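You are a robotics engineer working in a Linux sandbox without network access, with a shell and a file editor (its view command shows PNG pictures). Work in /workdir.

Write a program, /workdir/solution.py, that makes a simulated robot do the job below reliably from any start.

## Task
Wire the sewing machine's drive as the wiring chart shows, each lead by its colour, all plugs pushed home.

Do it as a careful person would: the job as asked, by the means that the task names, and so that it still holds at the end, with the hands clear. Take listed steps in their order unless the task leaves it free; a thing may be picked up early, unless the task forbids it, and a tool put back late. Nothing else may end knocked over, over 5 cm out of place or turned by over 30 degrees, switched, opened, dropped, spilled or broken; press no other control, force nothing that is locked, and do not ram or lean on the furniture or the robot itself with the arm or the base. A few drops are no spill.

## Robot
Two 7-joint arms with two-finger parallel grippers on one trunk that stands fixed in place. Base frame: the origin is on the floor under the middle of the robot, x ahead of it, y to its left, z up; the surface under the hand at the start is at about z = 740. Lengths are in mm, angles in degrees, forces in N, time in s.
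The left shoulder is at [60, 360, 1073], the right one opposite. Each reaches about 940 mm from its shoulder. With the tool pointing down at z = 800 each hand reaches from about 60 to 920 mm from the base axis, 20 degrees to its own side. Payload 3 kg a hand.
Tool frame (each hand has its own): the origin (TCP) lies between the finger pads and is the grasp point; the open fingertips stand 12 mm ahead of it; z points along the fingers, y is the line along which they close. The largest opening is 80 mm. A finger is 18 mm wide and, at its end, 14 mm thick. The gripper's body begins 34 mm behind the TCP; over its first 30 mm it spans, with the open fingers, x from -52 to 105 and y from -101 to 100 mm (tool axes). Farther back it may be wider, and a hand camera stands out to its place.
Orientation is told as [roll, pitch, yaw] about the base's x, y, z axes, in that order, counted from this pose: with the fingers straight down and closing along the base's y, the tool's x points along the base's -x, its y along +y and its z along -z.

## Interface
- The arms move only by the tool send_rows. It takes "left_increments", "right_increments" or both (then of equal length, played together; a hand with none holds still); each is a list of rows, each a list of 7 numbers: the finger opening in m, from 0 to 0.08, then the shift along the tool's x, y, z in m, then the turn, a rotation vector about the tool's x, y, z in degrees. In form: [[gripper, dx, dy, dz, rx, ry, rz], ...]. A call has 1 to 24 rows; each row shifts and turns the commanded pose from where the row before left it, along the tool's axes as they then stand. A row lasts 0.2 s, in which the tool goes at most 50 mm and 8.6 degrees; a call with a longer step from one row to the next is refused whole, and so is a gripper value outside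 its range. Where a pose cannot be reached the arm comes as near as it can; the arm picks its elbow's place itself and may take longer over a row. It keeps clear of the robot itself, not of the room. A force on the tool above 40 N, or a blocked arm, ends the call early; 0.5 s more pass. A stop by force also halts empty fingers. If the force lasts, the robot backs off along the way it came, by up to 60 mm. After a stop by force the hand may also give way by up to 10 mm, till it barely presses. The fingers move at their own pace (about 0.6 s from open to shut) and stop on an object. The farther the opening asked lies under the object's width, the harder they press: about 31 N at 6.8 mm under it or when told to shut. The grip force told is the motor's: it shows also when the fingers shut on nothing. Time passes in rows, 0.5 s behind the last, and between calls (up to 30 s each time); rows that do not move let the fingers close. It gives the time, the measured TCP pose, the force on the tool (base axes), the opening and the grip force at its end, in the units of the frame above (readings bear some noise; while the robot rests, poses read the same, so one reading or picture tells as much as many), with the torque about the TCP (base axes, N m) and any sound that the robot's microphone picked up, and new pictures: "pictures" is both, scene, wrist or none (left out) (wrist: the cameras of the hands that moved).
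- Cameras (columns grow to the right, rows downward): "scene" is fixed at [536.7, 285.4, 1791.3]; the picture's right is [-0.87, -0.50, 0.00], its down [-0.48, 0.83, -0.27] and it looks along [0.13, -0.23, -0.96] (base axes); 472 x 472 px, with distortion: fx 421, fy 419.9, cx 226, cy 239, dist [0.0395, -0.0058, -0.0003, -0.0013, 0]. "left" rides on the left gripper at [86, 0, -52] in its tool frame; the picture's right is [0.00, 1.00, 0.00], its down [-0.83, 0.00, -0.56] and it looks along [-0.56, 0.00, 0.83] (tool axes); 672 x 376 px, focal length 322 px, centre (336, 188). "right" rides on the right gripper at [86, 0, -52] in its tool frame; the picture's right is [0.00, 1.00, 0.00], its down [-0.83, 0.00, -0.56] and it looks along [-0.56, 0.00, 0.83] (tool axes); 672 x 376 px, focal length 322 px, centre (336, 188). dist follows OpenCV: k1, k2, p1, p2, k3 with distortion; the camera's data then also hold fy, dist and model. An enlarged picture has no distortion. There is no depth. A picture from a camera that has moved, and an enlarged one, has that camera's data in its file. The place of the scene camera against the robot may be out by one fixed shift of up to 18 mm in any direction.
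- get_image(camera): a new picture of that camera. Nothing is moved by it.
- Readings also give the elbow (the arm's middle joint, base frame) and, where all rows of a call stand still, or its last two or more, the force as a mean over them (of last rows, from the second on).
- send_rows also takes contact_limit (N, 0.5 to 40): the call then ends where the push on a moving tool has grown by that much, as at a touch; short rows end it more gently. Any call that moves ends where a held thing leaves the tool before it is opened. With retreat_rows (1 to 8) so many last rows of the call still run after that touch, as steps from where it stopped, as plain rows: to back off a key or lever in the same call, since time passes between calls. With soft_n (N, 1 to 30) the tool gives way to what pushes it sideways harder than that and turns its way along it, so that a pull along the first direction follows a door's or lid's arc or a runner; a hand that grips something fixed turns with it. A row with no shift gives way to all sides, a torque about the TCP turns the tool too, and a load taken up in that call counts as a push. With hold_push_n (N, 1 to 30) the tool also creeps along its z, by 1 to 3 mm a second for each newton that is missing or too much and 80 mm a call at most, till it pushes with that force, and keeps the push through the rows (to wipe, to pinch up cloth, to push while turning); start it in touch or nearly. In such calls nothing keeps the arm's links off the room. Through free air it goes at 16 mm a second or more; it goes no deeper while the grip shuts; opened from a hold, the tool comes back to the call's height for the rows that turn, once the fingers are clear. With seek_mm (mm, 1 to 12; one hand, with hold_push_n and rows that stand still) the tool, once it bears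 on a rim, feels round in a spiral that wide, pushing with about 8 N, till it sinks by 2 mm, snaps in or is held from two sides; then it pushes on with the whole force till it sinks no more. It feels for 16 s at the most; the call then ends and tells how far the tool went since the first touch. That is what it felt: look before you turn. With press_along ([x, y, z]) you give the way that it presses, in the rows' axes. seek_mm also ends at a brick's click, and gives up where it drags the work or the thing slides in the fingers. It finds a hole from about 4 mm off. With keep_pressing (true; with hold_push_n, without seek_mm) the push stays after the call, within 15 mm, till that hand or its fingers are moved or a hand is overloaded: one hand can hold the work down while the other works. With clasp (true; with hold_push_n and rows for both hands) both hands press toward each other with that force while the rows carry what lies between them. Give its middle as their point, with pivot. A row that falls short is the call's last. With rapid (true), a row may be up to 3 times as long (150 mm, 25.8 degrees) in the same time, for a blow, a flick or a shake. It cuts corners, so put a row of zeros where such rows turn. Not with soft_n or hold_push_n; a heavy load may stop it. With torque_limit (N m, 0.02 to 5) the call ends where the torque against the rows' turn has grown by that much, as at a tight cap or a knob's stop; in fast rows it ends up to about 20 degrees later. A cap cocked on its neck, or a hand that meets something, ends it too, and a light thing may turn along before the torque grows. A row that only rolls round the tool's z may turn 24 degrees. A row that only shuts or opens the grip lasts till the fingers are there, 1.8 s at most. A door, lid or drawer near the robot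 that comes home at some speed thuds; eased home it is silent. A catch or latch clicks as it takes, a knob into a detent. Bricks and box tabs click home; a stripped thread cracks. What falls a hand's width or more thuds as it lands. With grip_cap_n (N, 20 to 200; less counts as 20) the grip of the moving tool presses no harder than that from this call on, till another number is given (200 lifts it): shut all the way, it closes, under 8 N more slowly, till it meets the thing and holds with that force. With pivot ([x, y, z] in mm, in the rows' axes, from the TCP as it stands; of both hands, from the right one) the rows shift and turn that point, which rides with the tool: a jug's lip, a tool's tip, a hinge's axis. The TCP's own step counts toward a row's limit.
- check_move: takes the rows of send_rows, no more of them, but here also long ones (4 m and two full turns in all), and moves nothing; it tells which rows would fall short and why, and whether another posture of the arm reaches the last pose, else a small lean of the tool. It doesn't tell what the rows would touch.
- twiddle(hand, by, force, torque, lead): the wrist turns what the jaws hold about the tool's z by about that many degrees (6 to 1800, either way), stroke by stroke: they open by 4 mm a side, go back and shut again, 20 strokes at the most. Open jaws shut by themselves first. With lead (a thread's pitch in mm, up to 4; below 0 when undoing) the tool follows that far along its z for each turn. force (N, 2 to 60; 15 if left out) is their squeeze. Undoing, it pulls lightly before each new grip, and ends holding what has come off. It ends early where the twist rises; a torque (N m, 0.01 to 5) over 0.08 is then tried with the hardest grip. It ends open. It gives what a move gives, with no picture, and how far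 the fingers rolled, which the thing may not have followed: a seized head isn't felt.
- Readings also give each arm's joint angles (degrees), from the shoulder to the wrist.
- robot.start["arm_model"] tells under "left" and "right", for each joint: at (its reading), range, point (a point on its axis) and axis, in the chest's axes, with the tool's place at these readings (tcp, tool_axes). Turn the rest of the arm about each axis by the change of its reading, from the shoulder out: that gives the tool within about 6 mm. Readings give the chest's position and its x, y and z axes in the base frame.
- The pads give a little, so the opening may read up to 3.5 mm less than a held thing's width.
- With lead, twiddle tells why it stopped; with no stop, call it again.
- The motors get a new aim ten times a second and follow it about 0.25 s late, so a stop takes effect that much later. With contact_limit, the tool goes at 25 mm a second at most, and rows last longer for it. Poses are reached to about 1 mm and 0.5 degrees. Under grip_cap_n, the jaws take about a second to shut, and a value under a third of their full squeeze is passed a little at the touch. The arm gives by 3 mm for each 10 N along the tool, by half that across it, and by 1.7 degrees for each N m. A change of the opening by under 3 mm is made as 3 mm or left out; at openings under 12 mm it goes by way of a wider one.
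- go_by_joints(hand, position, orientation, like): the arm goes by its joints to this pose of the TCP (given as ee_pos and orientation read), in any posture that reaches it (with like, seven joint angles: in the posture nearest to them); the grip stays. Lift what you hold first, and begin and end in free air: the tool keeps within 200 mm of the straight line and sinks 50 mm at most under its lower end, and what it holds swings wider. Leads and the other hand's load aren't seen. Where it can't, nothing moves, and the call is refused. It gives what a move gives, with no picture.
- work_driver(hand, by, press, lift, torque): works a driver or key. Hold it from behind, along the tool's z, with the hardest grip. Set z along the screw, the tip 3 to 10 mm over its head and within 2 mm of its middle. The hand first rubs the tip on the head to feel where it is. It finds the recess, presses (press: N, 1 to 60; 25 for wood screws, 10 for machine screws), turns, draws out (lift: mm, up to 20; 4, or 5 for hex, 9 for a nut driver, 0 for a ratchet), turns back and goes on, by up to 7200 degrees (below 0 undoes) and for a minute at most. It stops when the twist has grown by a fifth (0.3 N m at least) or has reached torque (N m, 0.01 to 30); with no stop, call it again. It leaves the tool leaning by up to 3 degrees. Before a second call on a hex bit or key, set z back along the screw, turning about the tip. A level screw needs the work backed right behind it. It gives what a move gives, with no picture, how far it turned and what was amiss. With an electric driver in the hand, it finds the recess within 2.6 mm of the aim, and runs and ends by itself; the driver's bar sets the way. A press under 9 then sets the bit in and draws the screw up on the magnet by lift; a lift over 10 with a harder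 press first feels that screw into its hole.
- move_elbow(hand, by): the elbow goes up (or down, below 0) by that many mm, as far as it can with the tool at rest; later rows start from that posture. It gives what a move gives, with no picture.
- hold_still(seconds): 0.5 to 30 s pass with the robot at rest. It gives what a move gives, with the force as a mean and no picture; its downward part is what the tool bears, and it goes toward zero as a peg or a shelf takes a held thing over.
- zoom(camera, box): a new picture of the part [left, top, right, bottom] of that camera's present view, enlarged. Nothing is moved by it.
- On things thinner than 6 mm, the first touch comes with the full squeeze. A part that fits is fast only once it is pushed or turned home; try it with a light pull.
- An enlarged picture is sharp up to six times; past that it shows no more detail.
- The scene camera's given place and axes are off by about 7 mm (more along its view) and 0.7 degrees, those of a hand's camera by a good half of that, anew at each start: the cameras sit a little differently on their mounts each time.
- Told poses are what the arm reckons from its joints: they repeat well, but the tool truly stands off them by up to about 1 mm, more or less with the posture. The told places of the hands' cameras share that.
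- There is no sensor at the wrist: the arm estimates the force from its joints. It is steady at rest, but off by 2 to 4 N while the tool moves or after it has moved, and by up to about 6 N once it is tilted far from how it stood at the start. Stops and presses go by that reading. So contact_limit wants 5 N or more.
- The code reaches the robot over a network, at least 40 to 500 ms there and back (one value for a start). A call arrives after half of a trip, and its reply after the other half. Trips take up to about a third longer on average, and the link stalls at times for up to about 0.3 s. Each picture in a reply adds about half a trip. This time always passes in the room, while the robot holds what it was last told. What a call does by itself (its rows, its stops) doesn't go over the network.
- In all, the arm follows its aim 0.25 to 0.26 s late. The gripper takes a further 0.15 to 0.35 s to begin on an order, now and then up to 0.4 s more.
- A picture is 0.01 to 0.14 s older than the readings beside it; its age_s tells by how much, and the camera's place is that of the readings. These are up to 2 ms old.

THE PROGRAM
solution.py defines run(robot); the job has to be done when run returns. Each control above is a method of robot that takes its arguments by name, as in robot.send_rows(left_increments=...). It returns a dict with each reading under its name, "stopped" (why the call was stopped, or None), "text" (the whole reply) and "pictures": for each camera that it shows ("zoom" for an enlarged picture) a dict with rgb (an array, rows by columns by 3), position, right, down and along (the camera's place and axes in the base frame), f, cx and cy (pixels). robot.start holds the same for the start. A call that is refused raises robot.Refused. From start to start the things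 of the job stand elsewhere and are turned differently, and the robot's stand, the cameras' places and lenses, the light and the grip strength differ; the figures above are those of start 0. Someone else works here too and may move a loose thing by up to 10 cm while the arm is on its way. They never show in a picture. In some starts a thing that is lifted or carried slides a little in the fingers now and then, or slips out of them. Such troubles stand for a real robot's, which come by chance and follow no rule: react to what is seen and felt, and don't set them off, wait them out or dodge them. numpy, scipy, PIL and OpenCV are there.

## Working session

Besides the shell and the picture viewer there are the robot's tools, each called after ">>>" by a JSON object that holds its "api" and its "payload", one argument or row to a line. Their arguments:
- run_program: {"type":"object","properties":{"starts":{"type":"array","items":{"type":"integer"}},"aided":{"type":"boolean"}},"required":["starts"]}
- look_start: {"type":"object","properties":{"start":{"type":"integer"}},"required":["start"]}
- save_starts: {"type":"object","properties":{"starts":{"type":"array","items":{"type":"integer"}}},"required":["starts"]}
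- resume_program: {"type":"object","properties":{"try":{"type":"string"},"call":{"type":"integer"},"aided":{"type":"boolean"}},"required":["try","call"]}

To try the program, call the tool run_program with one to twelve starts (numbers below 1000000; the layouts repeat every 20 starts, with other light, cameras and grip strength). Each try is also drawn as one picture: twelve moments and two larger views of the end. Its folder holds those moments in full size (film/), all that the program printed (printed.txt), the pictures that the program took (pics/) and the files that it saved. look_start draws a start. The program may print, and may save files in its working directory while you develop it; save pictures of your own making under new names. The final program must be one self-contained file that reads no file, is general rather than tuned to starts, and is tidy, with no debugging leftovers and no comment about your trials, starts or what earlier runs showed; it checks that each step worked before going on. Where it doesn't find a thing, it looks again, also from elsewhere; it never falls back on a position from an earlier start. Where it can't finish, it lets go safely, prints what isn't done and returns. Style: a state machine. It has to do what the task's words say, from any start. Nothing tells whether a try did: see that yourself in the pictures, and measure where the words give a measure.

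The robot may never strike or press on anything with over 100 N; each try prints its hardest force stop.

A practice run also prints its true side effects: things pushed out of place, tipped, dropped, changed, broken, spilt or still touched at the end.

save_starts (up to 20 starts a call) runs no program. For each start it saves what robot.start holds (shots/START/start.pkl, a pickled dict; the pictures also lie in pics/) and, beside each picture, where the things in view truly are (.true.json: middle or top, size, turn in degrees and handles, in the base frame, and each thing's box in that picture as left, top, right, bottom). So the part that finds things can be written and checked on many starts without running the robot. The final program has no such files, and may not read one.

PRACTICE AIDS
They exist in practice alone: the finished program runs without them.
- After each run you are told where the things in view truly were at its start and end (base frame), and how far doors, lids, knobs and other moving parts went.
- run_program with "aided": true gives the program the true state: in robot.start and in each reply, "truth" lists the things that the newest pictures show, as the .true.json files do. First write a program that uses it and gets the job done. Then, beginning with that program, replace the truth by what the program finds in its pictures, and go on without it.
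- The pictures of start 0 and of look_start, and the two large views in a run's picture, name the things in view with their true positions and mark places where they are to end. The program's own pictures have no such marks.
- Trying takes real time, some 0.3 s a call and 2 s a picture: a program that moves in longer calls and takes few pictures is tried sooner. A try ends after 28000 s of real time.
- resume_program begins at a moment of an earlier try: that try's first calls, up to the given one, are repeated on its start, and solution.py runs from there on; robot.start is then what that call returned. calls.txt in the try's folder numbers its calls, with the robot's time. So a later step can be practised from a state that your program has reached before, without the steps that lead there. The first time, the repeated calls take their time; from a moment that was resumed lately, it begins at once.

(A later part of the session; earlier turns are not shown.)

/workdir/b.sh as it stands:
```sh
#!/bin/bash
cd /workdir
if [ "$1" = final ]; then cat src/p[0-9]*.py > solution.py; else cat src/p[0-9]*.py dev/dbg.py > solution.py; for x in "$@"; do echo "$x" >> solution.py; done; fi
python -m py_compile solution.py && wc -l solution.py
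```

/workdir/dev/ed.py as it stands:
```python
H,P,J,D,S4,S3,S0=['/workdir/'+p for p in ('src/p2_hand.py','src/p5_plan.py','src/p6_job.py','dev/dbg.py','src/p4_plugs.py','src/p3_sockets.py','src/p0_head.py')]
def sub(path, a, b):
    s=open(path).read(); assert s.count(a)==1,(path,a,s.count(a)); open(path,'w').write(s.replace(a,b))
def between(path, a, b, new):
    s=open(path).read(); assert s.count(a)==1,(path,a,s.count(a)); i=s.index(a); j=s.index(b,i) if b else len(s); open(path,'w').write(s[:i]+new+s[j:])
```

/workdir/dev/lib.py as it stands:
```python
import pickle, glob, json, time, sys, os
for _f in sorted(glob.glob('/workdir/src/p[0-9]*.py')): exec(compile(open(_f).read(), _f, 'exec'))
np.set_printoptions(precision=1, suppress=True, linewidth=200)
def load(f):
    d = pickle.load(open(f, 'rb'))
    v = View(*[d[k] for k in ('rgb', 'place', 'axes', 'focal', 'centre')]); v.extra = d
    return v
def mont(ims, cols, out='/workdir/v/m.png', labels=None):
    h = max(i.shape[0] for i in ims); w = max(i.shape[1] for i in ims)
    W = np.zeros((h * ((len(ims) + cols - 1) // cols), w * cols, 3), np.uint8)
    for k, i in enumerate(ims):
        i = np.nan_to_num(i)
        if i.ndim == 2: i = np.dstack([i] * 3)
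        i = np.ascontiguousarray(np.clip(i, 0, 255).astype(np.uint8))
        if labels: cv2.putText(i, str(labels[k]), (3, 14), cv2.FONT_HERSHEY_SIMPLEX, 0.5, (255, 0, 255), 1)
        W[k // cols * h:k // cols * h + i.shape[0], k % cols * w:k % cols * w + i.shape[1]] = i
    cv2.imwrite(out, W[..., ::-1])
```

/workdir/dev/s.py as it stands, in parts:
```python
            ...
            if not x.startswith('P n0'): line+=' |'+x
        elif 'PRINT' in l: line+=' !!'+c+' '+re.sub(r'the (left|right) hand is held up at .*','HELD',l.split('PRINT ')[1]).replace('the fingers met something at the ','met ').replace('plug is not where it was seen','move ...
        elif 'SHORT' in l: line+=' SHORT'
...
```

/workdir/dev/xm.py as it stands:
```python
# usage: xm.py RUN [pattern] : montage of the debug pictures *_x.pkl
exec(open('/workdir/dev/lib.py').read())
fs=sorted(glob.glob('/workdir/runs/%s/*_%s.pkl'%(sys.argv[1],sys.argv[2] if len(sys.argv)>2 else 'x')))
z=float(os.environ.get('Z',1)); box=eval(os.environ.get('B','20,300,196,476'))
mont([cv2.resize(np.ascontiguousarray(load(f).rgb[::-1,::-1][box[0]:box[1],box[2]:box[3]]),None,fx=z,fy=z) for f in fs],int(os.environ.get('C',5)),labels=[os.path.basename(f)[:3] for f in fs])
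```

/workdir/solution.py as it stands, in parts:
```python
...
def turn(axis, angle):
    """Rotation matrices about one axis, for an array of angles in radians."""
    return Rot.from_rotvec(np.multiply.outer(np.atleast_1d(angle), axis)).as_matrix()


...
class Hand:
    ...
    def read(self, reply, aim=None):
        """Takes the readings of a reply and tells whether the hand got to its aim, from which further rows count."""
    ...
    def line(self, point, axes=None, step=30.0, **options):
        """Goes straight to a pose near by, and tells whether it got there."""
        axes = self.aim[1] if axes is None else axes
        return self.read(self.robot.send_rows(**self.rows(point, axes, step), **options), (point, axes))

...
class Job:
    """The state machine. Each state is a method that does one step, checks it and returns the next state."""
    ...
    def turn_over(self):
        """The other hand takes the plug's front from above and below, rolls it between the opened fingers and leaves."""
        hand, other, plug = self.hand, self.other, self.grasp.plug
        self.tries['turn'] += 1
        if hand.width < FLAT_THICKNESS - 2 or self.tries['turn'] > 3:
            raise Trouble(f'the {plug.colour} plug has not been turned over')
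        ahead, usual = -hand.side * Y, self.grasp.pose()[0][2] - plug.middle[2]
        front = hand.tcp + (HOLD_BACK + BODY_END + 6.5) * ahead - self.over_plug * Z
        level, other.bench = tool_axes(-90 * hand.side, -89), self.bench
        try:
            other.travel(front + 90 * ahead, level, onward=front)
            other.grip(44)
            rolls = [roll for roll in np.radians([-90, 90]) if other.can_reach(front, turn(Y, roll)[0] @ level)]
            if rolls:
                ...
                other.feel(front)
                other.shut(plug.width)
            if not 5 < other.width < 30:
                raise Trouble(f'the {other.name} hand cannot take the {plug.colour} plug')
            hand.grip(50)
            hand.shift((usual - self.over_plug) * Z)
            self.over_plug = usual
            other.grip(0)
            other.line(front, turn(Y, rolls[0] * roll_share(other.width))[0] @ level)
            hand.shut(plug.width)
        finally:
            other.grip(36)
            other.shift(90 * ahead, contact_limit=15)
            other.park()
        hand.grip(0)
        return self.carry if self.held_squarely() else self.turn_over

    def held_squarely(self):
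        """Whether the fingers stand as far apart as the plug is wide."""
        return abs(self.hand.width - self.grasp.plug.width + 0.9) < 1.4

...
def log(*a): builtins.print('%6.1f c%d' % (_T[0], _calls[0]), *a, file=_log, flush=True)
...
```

```bash
cd /workdir && r=$(ls runs | grep start159 | tail -1); echo $r; grep -E "NOTE|PRINT|heard|grasp|limit at|REFUSED" runs/$r/log.txt | cut -c1-150 | tail -50; B=0,200,196,476 C=5 Z=1 python dev/xm.py $r 'after*'
```

```text
061_start159
1084.5 c2   grasp blue(622.6 -97.7 29 m0.91) BEHIND (615 -102 29) sk0 ln30 op25 c0.4 5 cpu 0.5
1103.5 c13   NOTE took w 20.0 dz 0.7 move_aside
1108.5 c17   NOTE spot BEHIND (594 -88 29) sk0 ln30 op25 c0.9 w 20.0
1125.6 c27   grasp blue(602.0 -79.2 38 m0.90) BEHIND (595 -85 38) sk0 ln30 op25 c0.4 5 cpu 0.4
1142.2 c36   NOTE took w 19.6 dz -0.5 hold_out
1173.4 c56   NOTE other holds 20.7 0.5
1190.9 c63   NOTE TURNED w 13.3
1213.2 c76   NOTE other holds 15.9 0
1231.3 c83   NOTE TURNED w 16.6
1258.7 c100   NOTE face hold 9.0 enter
1262.4 c101   NOTE enter n1 [ 7.2 -0.4 -0.2] 
1266.3 c105     send r  [723.6, -7.8, 781.6] [0.1, -29.8, -0.1] F [-13.5, -4.6, 3.0] w 16.6 22.0 J [ 49  56 -23  94   1   9  38] heard: snap
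1269.9 c108   NOTE push_home n7 [14.8 -0.7  0.9] snap
```

View /workdir/v/m.png

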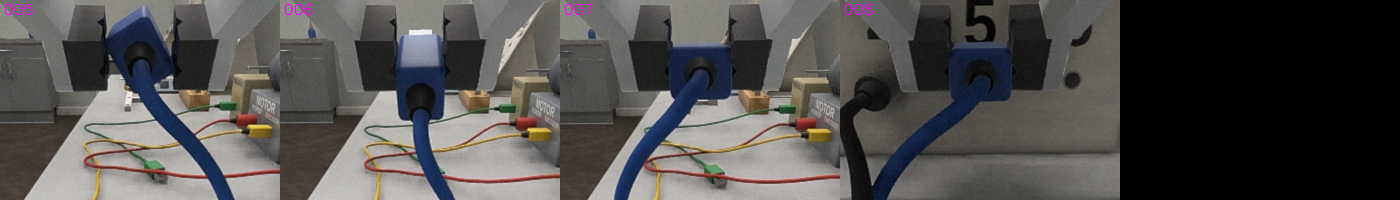

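```bash
cd /workdir && python - <<'E'
exec(open('/workdir/dev/ed.py').read())
sub(J,'''        """The other hand takes the plug's front from above and below, rolls it between the opened fingers and leaves."""
''','''        """The other hand takes the plug's front from above and below, rolls it between the opened fingers and leaves.

        A plug that it has held by two edges may have tilted, so that one is taken once more.
        """
''')
sub(J,'''            other.line(front, turn(Y, rolls[0] * roll_share(other.width))[0] @ level)
''','''            share = roll_share(other.width)
            other.line(front, turn(Y, share * rolls[0])[0] @ level)
''')
sub(J,"return self.carry if self.held_squarely() else self.turn_over","return self.carry if self.held_squarely() and share != 0.5 else self.turn_over")
sub(J,"self.tries['turn'] > 3","self.tries['turn'] > 4")
E
./b.sh && cat >> solution.py <<'E'
_rs, _force, _done = roll_share, [], set()
def roll_share(w):
    r = _force.pop() if _force else _rs(w)
    log('  NOTE other holds', w, r); return r
_sort, _ph = Job.sort, Job.push_home
def sort(self):
    r = _sort(self)
    if r.__name__ == 'carry' and self.grasp.plug.kind == 'flat' and self.socket.isdigit() and self.socket not in _done:
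        _done.add(self.socket); _force[:] = [(0, 0.5)[(len(_done) + int(self.bench.middle / 50 + 10.5)) % 2]]; return self.hold_out
    return r
def push_home(self):
    r = _ph(self)
    if self.socket in ('2', '4', 'panel', 'lamp', 'encoder') and self.socket not in _done:
        _done.add(self.socket); self.hand.heard.discard('snap'); return self.push_from_behind
    return r
Job.sort, Job.push_home = sort, push_home
E
```

```text
1726 solution.py
```

>>> {"api": "run_program", "payload": {
  "starts": [106,112,113,115,117,138],
  "aided": true
}}

```text
start 106: the program ran to its end; ended at 1759 s after 1104 calls; force stops 0; side effects: none; picture: runs/062_start106/film.png
truly, at the start (base frame, mm): red lead middle [640.0, 150.0, 743.0]; red plug middle [604.0, 9.0, 749.0], turned -30.0 degrees; red plug middle [573.0, 27.0, 749.0], turned -30.0 degrees; yellow lead middle [525.0, 142.0, 743.0]; yellow plug middle [498.0, 4.0, 747.0], turned -11.0 degrees; yellow plug middle [462.0, 11.0, 747.0], turned -11.0 degrees; green lead middle [381.0, 206.0, 724.0]; green plug middle [476.0, 103.0, 747.0], turned 36.0 degrees; green plug middle [447.0, 82.0, 747.0], turned 35.0 degrees; blue lead middle [641.0, -237.0, 744.0]; blue plug middle [665.0, -95.0, 747.0], turned -4.0 degrees; blue plug middle [632.0, -93.0, 747.0], turned 8.0 degrees; black lead middle [591.0, -202.0, 744.0]; black plug middle [572.0, -61.0, 746.0], turned 14.0 degrees; black plug middle [537.0, -69.0, 746.0], turned 16.0 degrees; white lead middle [472.0, -254.0, 743.0]
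truly, at the end (base frame, mm): red lead middle [561.0, 155.0, 759.0]; red plug middle [682.0, 255.0, 774.0], turned 90.0 degrees; red plug middle [682.0, 58.0, 774.0], turned -90.0 degrees; yellow lead middle [548.0, 161.0, 760.0]; yellow plug middle [682.0, 195.0, 774.0], turned 90.0 degrees; yellow plug middle [682.0, 97.0, 774.0], turned -90.0 degrees; green lead middle [582.0, 194.0, 759.0]; green plug middle [682.0, 365.0, 774.0], turned 90.0 degrees; green plug middle [682.0, 19.0, 774.0], turned -90.0 degrees; blue lead middle [585.0, -181.0, 764.0]; blue plug middle [682.0, -197.0, 774.0], turned -91.0 degrees; blue plug middle [682.0, -58.0, 773.0], turned 90.0 degrees; black lead middle [628.0, -191.0, 763.0]; black plug middle [681.0, -298.0, 774.0], turned -91.0 degrees; black plug middle [681.0, -20.0, 774.0], turned -92.0 degrees; white lead middle [563.0, -240.0, 754.0]
END t=1759 vacant [] tries 17 troubles 2

start 112: the program ran to its end; ended at 1956 s after 1161 calls; force stops 0; side effects: none; picture: runs/062_start112/film.png
truly, at the start (base frame, mm): red lead middle [617.0, 180.0, 743.0]; red plug middle [668.0, 45.0, 749.0], turned 13.0 degrees; red plug middle [632.0, 37.0, 749.0], turned 13.0 degrees; yellow lead middle [617.0, 325.0, 744.0]; yellow plug middle [616.0, 181.0, 747.0], turned -8.0 degrees; yellow plug middle [580.0, 185.0, 747.0], turned -8.0 degrees; green lead middle [489.0, 352.0, 743.0]; green plug middle [534.0, 215.0, 747.0], turned 11.0 degrees; green plug middle [498.0, 208.0, 747.0], turned 11.0 degrees; blue lead middle [712.0, -171.0, 743.0]; blue plug middle [694.0, -25.0, 747.0], turned 29.0 degrees; blue plug middle [662.0, -43.0, 747.0], turned 29.0 degrees; black lead middle [541.0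, -183.0, 744.0]; black plug middle [602.0, -51.0, 746.0], turned -17.0 degrees; black plug middle [568.0, -46.0, 746.0], turned -18.0 degrees; white lead middle [517.0, -212.0, 744.0]
truly, at the end (base frame, mm): red lead middle [618.0, 212.0, 753.0]; red plug middle [732.0, 305.0, 774.0], turned 90.0 degrees; red plug middle [732.0, 109.0, 774.0], turned 90.0 degrees; yellow lead middle [597.0, 221.0, 762.0]; yellow plug middle [732.0, 245.0, 774.0], turned 90.0 degrees; yellow plug middle [732.0, 148.0, 774.0], turned -90.0 degrees; green lead middle [633.0, 243.0, 756.0]; green plug middle [732.0, 415.0, 774.0], turned 90.0 degrees; green plug middle [732.0, 70.0, 774.0], turned -90.0 degrees; blue lead middle [621.0, -136.0, 762.0]; blue plug middle [733.0, -147.0, 774.0], turned -90.0 degrees; blue plug middle [732.0, -8.0, 774.0], turned 90.0 degrees; black lead middle [622.0, -134.0, 754.0]; black plug middle [731.0, -248.0, 774.0], turned -90.0 degrees; black plug middle [731.0, 31.0, 774.0], turned -90.0 degrees; white lead middle [630.0, -159.0, 755.0]
END t=1956 vacant [] tries 17 troubles 3

start 113: the program ran to its end; ended at 1688 s after 1129 calls; force stops 0; side effects: none; picture: runs/062_start113/film.png
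truly, at the start (base frame, mm): red lead middle [581.0, 114.0, 743.0]; red plug middle [607.0, -13.0, 749.0], turned 29.0 degrees; red plug middle [576.0, -31.0, 749.0], turned 29.0 degrees; yellow lead middle [545.0, 237.0, 743.0]; yellow plug middle [558.0, 91.0, 747.0], turned -1.0 degrees; yellow plug middle [522.0, 98.0, 747.0], turned -8.0 degrees; green lead middle [487.0, 294.0, 743.0]; green plug middle [470.0, 156.0, 747.0], turned -14.0 degrees; green plug middle [442.0, 155.0, 747.0], turned -18.0 degrees; blue lead middle [660.0, -369.0, 743.0]; blue plug middle [657.0, -223.0, 747.0], turned 8.0 degrees; blue plug middle [621.0, -231.0, 747.0], turned 8.0 degrees; black lead middle [567.0, -121.0, 743.0]; black plug middle [494.0, 1.0, 746.0], turned 38.0 degrees; black plug middle [466.0, -21.0, 746.0], turned 38.0 degrees; white lead middle [452.0, -306.0, 743.0]
truly, at the end (base frame, mm): red lead middle [553.0, 126.0, 754.0]; red plug middle [682.0, 205.0, 774.0], turned 90.0 degrees; red plug middle [682.0, 9.0, 774.0], turned 90.0 degrees; yellow lead middle [547.0, 109.0, 758.0]; yellow plug middle [682.0, 145.0, 774.0], turned 90.0 degrees; yellow plug middle [682.0, 48.0, 774.0], turned -90.0 degrees; green lead middle [580.0, 144.0, 763.0]; green plug middle [682.0, 315.0, 774.0], turned 90.0 degrees; green plug middle [682.0, -30.0, 774.0], turned -90.0 degrees; blue lead middle [562.0, -220.0, 759.0]; blue plug middle [682.0, -246.0, 774.0], turned -91.0 degrees; blue plug middle [682.0, -109.0, 774.0], turned 91.0 degrees; black lead middle [634.0, -208.0, 754.0]; black plug middle [681.0, -348.0, 774.0], turned -89.0 degrees; black plug middle [680.0, -69.0, 773.0], turned 90.0 degrees; white lead middle [563.0, -292.0, 754.0]
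END t=1687 vacant [] tries 15 troubles 2

start 115: the program ran to its end; ended at 1773 s after 1118 calls; force stops 0; side effects: none; picture: runs/062_start115/film.png
truly, at the start (base frame, mm): red lead middle [713.0, 298.0, 743.0]; red plug middle [699.0, 152.0, 749.0], turned -27.0 degrees; red plug middle [667.0, 169.0, 749.0], turned -27.0 degrees; yellow lead middle [589.0, 234.0, 743.0]; yellow plug middle [560.0, 92.0, 747.0], turned -19.0 degrees; yellow plug middle [526.0, 104.0, 747.0], turned -19.0 degrees; green lead middle [497.0, 413.0, 743.0]; green plug middle [522.0, 271.0, 747.0], turned 3.0 degrees; green plug middle [486.0, 270.0, 747.0], turned 3.0 degrees; blue lead middle [642.0, -182.0, 743.0]; blue plug middle [680.0, -43.0, 747.0], turned -8.0 degrees; blue plug middle [645.0, -37.0, 747.0], turned -8.0 degrees; black lead middle [555.0, -129.0, 743.0]; black plug middle [600.0, 6.0, 746.0], turned -11.0 degrees; black plug middle [565.0, 13.0, 746.0], turned -11.0 degrees; white lead middle [492.0, -126.0, 743.0]
truly, at the end (base frame, mm): red lead middle [601.0, 253.0, 752.0]; red plug middle [732.0, 355.0, 774.0], turned 90.0 degrees; red plug middle [732.0, 159.0, 774.0], turned 90.0 degrees; yellow lead middle [595.0, 256.0, 763.0]; yellow plug middle [732.0, 295.0, 774.0], turned 90.0 degrees; yellow plug middle [732.0, 198.0, 774.0], turned -90.0 degrees; green lead middle [632.0, 294.0, 756.0]; green plug middle [732.0, 465.0, 774.0], turned 91.0 degrees; green plug middle [732.0, 120.0, 774.0], turned -91.0 degrees; blue lead middle [601.0, -53.0, 752.0]; blue plug middle [732.0, -96.0, 774.0], turned -91.0 degrees; blue plug middle [732.0, 42.0, 774.0], turned -90.0 degrees; black lead middle [609.0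, -54.0, 758.0]; black plug middle [730.0, -197.0, 774.0], turned -91.0 degrees; black plug middle [731.0, 81.0, 774.0], turned -90.0 degrees; white lead middle [613.0, -140.0, 754.0]
END t=1772 vacant [] tries 20 troubles 4

start 117: the program ran to its end; ended at 1554 s after 1021 calls; force stops 0; side effects: none; picture: runs/062_start117/film.png
truly, at the start (base frame, mm): red lead middle [477.0, 154.0, 743.0]; red plug middle [546.0, 28.0, 749.0], turned 21.0 degrees; red plug middle [513.0, 14.0, 749.0], turned 21.0 degrees; yellow lead middle [398.0, 114.0, 743.0]; yellow plug middle [446.0, -25.0, 747.0], turned 15.0 degrees; yellow plug middle [410.0, -27.0, 747.0], turned 8.0 degrees; green lead middle [303.0, 191.0, 741.0]; green plug middle [365.0, 69.0, 747.0], turned 21.0 degrees; green plug middle [340.0, 47.0, 747.0], turned 13.0 degrees; blue lead middle [500.0, -362.0, 743.0]; blue plug middle [535.0, -222.0, 747.0], turned -7.0 degrees; blue plug middle [499.0, -217.0, 747.0], turned -7.0 degrees; black lead middle [449.0, -273.0, 743.0]; black plug middle [496.0, -138.0, 746.0], turned -12.0 degrees; black plug middle [461.0, -131.0, 746.0], turned -12.0 degrees; white lead middle [313.0, -375.0, 740.0]
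truly, at the end (base frame, mm): red lead middle [449.0, 104.0, 752.0]; red plug middle [582.0, 205.0, 774.0], turned 90.0 degrees; red plug middle [582.0, 9.0, 774.0], turned 90.0 degrees; yellow lead middle [494.0, 31.0, 764.0]; yellow plug middle [582.0, 145.0, 774.0], turned 91.0 degrees; yellow plug middle [582.0, 47.0, 774.0], turned -90.0 degrees; green lead middle [481.0, 146.0, 757.0]; green plug middle [582.0, 315.0, 774.0], turned 91.0 degrees; green plug middle [582.0, -30.0, 774.0], turned -90.0 degrees; blue lead middle [455.0, -202.0, 759.0]; blue plug middle [583.0, -246.0, 774.0], turned -91.0 degrees; blue plug middle [583.0, -108.0, 774.0], turned 90.0 degrees; black lead middle [465.0, -212.0, 751.0]; black plug middle [581.0, -348.0, 774.0], turned -91.0 degrees; black plug middle [581.0, -69.0, 774.0], turned -90.0 degrees; white lead middle [463.0, -292.0, 753.0]
END t=1553 vacant [] tries 15 troubles 1

start 138: the program ran to its end; ended at 1809 s after 1101 calls; force stops 0; side effects: none; picture: runs/062_start138/film.png
truly, at the start (base frame, mm): red lead middle [541.0, 124.0, 743.0]; red plug middle [541.0, -19.0, 749.0], turned -5.0 degrees; red plug middle [505.0, -17.0, 749.0], turned -5.0 degrees; yellow lead middle [478.0, 306.0, 743.0]; yellow plug middle [514.0, 166.0, 747.0], turned 7.0 degrees; yellow plug middle [478.0, 162.0, 747.0], turned 7.0 degrees; green lead middle [390.0, 170.0, 743.0]; green plug middle [436.0, 33.0, 747.0], turned 11.0 degrees; green plug middle [401.0, 26.0, 747.0], turned 11.0 degrees; blue lead middle [536.0, -238.0, 743.0]; blue plug middle [580.0, -100.0, 747.0], turned -11.0 degrees; blue plug middle [545.0, -94.0, 747.0], turned -11.0 degrees; black lead middle [475.0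, -299.0, 743.0]; black plug middle [501.0, -159.0, 746.0], turned -3.0 degrees; black plug middle [465.0, -157.0, 746.0], turned -3.0 degrees; white lead middle [428.0, -183.0, 743.0]
truly, at the end (base frame, mm): red lead middle [503.0, 169.0, 754.0]; red plug middle [632.0, 255.0, 774.0], turned 90.0 degrees; red plug middle [632.0, 59.0, 774.0], turned 90.0 degrees; yellow lead middle [498.0, 165.0, 756.0]; yellow plug middle [632.0, 195.0, 774.0], turned 90.0 degrees; yellow plug middle [632.0, 98.0, 774.0], turned -90.0 degrees; green lead middle [531.0, 195.0, 762.0]; green plug middle [632.0, 365.0, 774.0], turned 92.0 degrees; green plug middle [632.0, 20.0, 774.0], turned -90.0 degrees; blue lead middle [509.0, -147.0, 755.0]; blue plug middle [632.0, -197.0, 774.0], turned -90.0 degrees; blue plug middle [632.0, -58.0, 773.0], turned 90.0 degrees; black lead middle [514.0, -164.0, 751.0]; black plug middle [631.0, -298.0, 774.0], turned -90.0 degrees; black plug middle [631.0, -19.0, 774.0], turned -89.0 degrees; white lead middle [515.0, -225.0, 752.0]
END t=1809 vacant [] tries 16 troubles 1
```

```bash
cd /workdir; for f in runs/062_*/log.txt; do echo "== $f"; grep -E "other holds|TURNED|PRINT|STATE (pull_out|shake_off|take_back|unhook|shed|reach_behind)|REFUSED|NOTE gaps" $f | sed -E 's/^ *[0-9.]+ (c[0-9]+) +//; s/NOTE other holds/o/; s/NOTE TURNED w/->/; s/STATE //; s/ (left|right)$//' | cut -c1-90 | tr '\n' ';'; echo; grep "face hold" $f | awk '{printf "%s ",$6}'; echo; done
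```

```text
== runs/062_start106/log.txt
PRINT approach: the white plug is not where it was seen;pull_out;shake_off;NOTE gaps lam:-1.5;PRINT take: the fingers met something at the blue plug;pull_out;shake_off;NOTE gaps lam:-1.5 lif:1.0 pan:-1.5;pull_out;shake_off;NOTE gaps tre:-0.5 pow:-1.5 enc:-2.0;pull_out;shake_off;NOTE gaps tre:-1.0 pow:-2.0 enc:-2.0 2:-1.0;pull_out;shake_off;NOTE gaps lam:-2.0 lif:0.5 pan:-2.0 6:-3.5 4:-0.5;o 14.0 0;-> 13.1;o 17.0 0;-> 16.0;o 13.1 0.5;-> 20.6;o 20.6 0.5;-> 13.2;o 16.1 0;-> 16.0;o 12.8 0;-> 13.2;o 15.8 0;-> 16.2;NOTE gaps tre:-0.5 pow:-2.5 enc:-2.5 2:-1.0 3:-1.0 1:-2.0;NOTE gaps lam:-1.5 lif:0.0 pan:-1.5 6:-4.0 4:-1.0 5:-1.0;
8.2 10.1 10.5 11.0 10.5 9.4 6.9 8.4 11.2 10.4 7.3 10.9 9.9 10.0 21.9 11.0 9.3 
== runs/062_start112/log.txt
PRINT survey: the socket panel is not seen;PRINT approach: the white plug is not where it was seen;pull_out;shake_off;NOTE gaps lam:-0.5;pull_out;shake_off;NOTE gaps lam:-0.5 lif:1.5 pan:-1.0;PRINT carry: the left hand is held up at [694. 245. 793.];pull_out;shake_off;NOTE gaps tre:0.5 pow:-1.5 enc:-1.5;o 12.7 0.5;-> 20.7;o 20.2 0.5;-> 13.1;o 15.6 0;-> 16.1;pull_out;shake_off;NOTE gaps lam:-1.0 lif:2.0 pan:-0.5 6:-2.5 4:0.5;o 13.1 0.5;-> 20.7;o 20.5 0.5;-> 13.1;o 15.6 0;-> 16.1;o 12.7 0;-> 13.1;o 15.6 0;-> 16.1;pull_out;shake_off;NOTE gaps tre:1.0 pow:-1.0 enc:-1.5 3:0.0 1:-1.0 2:-1.0;NOTE gaps lam:-0.5 lif:1.5 pan:-1.0 6:-2.5 4:1.0 5:0.0;
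8.9 9.5 9.0 20.5 10.1 9.8 8.1 8.2 10.7 8.8 8.8 11.1 10.7 10.9 9.7 8.5 11.5 
== runs/062_start113/log.txt
PRINT approach: the white plug is not where it was seen;pull_out;shake_off;NOTE gaps lam:-3.0;pull_out;shake_off;pull_out;shake_off;NOTE gaps lam:-3.0 lif:0.0 pan:-3.0;pull_out;shake_off;NOTE gaps tre:-0.5 pow:-2.0 enc:-2.5;o 13.0 0.5;-> 20.8;o 20.5 0.5;-> 13.2;o 16.0 0;-> 16.5;o 13.0 0;-> 13.2;o 16.2 0;-> 16.5;pull_out;shake_off;NOTE gaps lam:-3.0 lif:0.5 pan:-2.5 5:-1.0 4:0.5;pull_out;shake_off;NOTE gaps tre:0.0 pow:-2.5 enc:-2.0 1:-1.5 2:-2.0;PRINT approach: the white plug is not where it was seen;o 13.2 0.5;-> 20.8;o 20.8 0.5;-> 13.2;o 16.2 0;-> 16.5;NOTE gaps tre:0.5 pow:-2.0 enc:-2.5 1:-1.5 2:-2.0 3:-1.0;NOTE gaps lam:-3.0 lif:0.5 pan:-2.0 5:-0.5 4:0.5 6:-4.0;
7.5 10.6 8.5 9.2 13.2 10.8 10.9 9.6 11.3 10.4 9.3 10.4 8.6 9.7 9.3 10.0 5.8 10.7 
== runs/062_start115/log.txt
pull_out;shake_off;NOTE gaps lam:-2.5;pull_out;shake_off;NOTE gaps lam:-2.5 lif:0.5 pan:0.0;pull_out;shake_off;NOTE gaps tre:-0.5 pow:-1.5 enc:-1.5;PRINT approach: the white plug is not where it was seen;o 12.8 0;-> 13.3;o 15.8 0;-> 16.3;PRINT approach: the blue plug is not where it was seen;o 13.9 0.5;-> 0.0;PRINT turn_over: the blue plug has not been turned over;o 12.8 0;-> 13.3;o 15.8 0;-> 16.2;pull_out;shake_off;PRINT shake_off: the right hand has no free way to [635.  80. 815.];NOTE gaps lam:-2.5 lif:0.5 pan:-0.5 6:-4.0 5:-1.0;pull_out;shake_off;NOTE gaps tre:-0.5 pow:-1.5 enc:-1.5 3:0.5 1:-1.0 2:-0.5;NOTE gaps lam:-2.5 lif:1.0 pan:0.0 6:-4.0 5:-0.5 4:-0.5;NOTE gaps tre:-0.5 pow:-1.5 enc:-1.5 3:0.5 1:-1.0 2:-0.5;
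8.7 10.4 9.3 9.7 11.0 9.2 8.5 9.8 10.9 8.9 9.9 10.0 9.9 8.9 8.5 11.8 9.3 
== runs/062_start117/log.txt
pull_out;shake_off;NOTE gaps lam:-2.0;pull_out;shake_off;NOTE gaps lam:-1.5 lif:0.0 pan:-2.0;pull_out;shake_off;NOTE gaps tre:-0.5 pow:-2.0 enc:-2.0;pull_out;shake_off;NOTE gaps lam:-2.5 lif:0.0 pan:-2.0 4:0.0;o 12.9 0;-> 13.2;o 15.9 0;-> 16.2;o 13.2 0.5;-> 20.4;o 20.7 0.5;-> 13.2;o 16.2 0;-> 16.2;o 15.9 0;-> 16.2;PRINT approach: the red plug is not where it was seen;NOTE gaps tre:-0.5 pow:-2.0 enc:-1.0 3:0.0 1:-0.5 2:0.0;NOTE gaps lam:-3.0 lif:0.0 pan:-2.5 4:-1.0 6:-4.0 5:-1.5;
9.2 20.2 8.7 13.4 11.9 11.4 10.7 11.2 12.4 9.5 11.8 11.0 10.1 12.8 10.6 12.6 
== runs/062_start138/log.txt
pull_out;shake_off;NOTE gaps lam:-2.0;pull_out;shake_off;NOTE gaps lam:-1.5 lif:0.0 pan:-1.5;pull_out;shake_off;NOTE gaps tre:-1.0 pow:-2.0 enc:-2.0;pull_out;shake_off;NOTE gaps lam:-2.0 lif:-0.5 pan:-1.5 4:2.5;o 12.9 0.5;-> 20.6;o 20.6 0.5;-> 13.3;o 15.7 0;-> 16.4;PRINT approach: the white plug is not where it was seen;pull_out;shake_off;NOTE gaps tre:-1.0 pow:-2.5 enc:-2.5 1:-2.0 2:-2.0;o 12.9 0.5;-> 20.6;o 20.3 0.5;-> 13.3;o 15.7 0;-> 16.1;o 12.9 0;-> 13.3;o 16.1 0;-> 16.4;NOTE gaps tre:-0.5 pow:-2.0 enc:-2.5 1:-1.5 2:-2.0 3:-1.0;NOTE gaps lam:-2.0 lif:-0.5 pan:-1.0 4:1.5 6:-3.0 5:-1.5;
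6.8 9.9 8.1 9.6 10.1 10.2 10.5 10.0 10.6 9.0 9.0 9.6 6.9 10.3 11.2 8.0 10.0 
```

```bash
cd /workdir && ./b.sh final && cp solution.py v/solution_063.py && rm -rf v/src063 && cp -r src v/src063 && wc -l solution.py && python -c "import ast;ast.parse(open('solution.py').read())" && tail -60 solution.py && awk 'length>125' solution.py | wc -l
```

```text
1655 solution.py
1655 solution.py
                        crept.add(name)
        for name, gap in gaps.items():
            if gap == np.inf:
                del self.bench.seated[name]
                self.not_snapped.discard(name)
        for name, gap in gaps.items():
            if gap < np.inf and (gap > PROUD or name in crept | self.not_snapped) and self.tries[name] < 2:
                self.tries[name] += 1
                self.socket = name
                return self.reach_behind
        self.checked.add(self.hand)
        return self.look

    def reach_behind(self):
        """Comes down behind a plug that stands proud, with the fingers either side of its cord."""
        hand = self.hand
        hand.travel(self.sockets[hand][self.socket] + [-56, 0, 60], tool_axes(0, LEAN))
        hand.grip(24)
        hand.heard.discard('snap')
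        return self.push_from_behind

    def let_go(self):
        """Lays down whatever is held."""
        hand = self.hand
        self.socket = None
        if hand.opening == 0 and hand.width > 1:
            hand.line(np.r_[min(hand.tcp[0], self.bench.face - 110), hand.aim[0][1:]], step=5, contact_limit=8)
            hand.line(np.r_[hand.aim[0][:2], TABLE + 17], step=5, contact_limit=8)
        if hand.opening < 12:
            hand.grip(min(80, hand.width + 9))

    def recover(self):
        """Gets the hand empty and clear after a step has failed."""
        if self.hand not in self.sockets:
            return self.survey
        self.let_go()
        if self.hand.tcp[2] < TABLE + 230:
            return self.rise
        self.hand.line(np.r_[self.bench.face - 200, self.hand.tcp[1], TABLE + 290], step=20, contact_limit=10)
        return self.look

    def finish(self):
        """Leaves the hand empty and clear, and tells what is not done."""
        try:
            self.let_go()
            self.hand.shift(max(0, TABLE + 240 - self.hand.tcp[2]) * Z, contact_limit=15)
            self.hand.park()
        except (Trouble, self.robot.Refused) as trouble:
            print(f'finish: {trouble}')
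        for colour in CHART:
            for name in self.vacant(colour):
                print(f'not done: the {colour} lead is not in the socket {name}')
        for name in self.not_snapped:
            print(f'not done: the plug in the socket {name} has not snapped home')


def run(robot):
    Job(robot).run()


0
```

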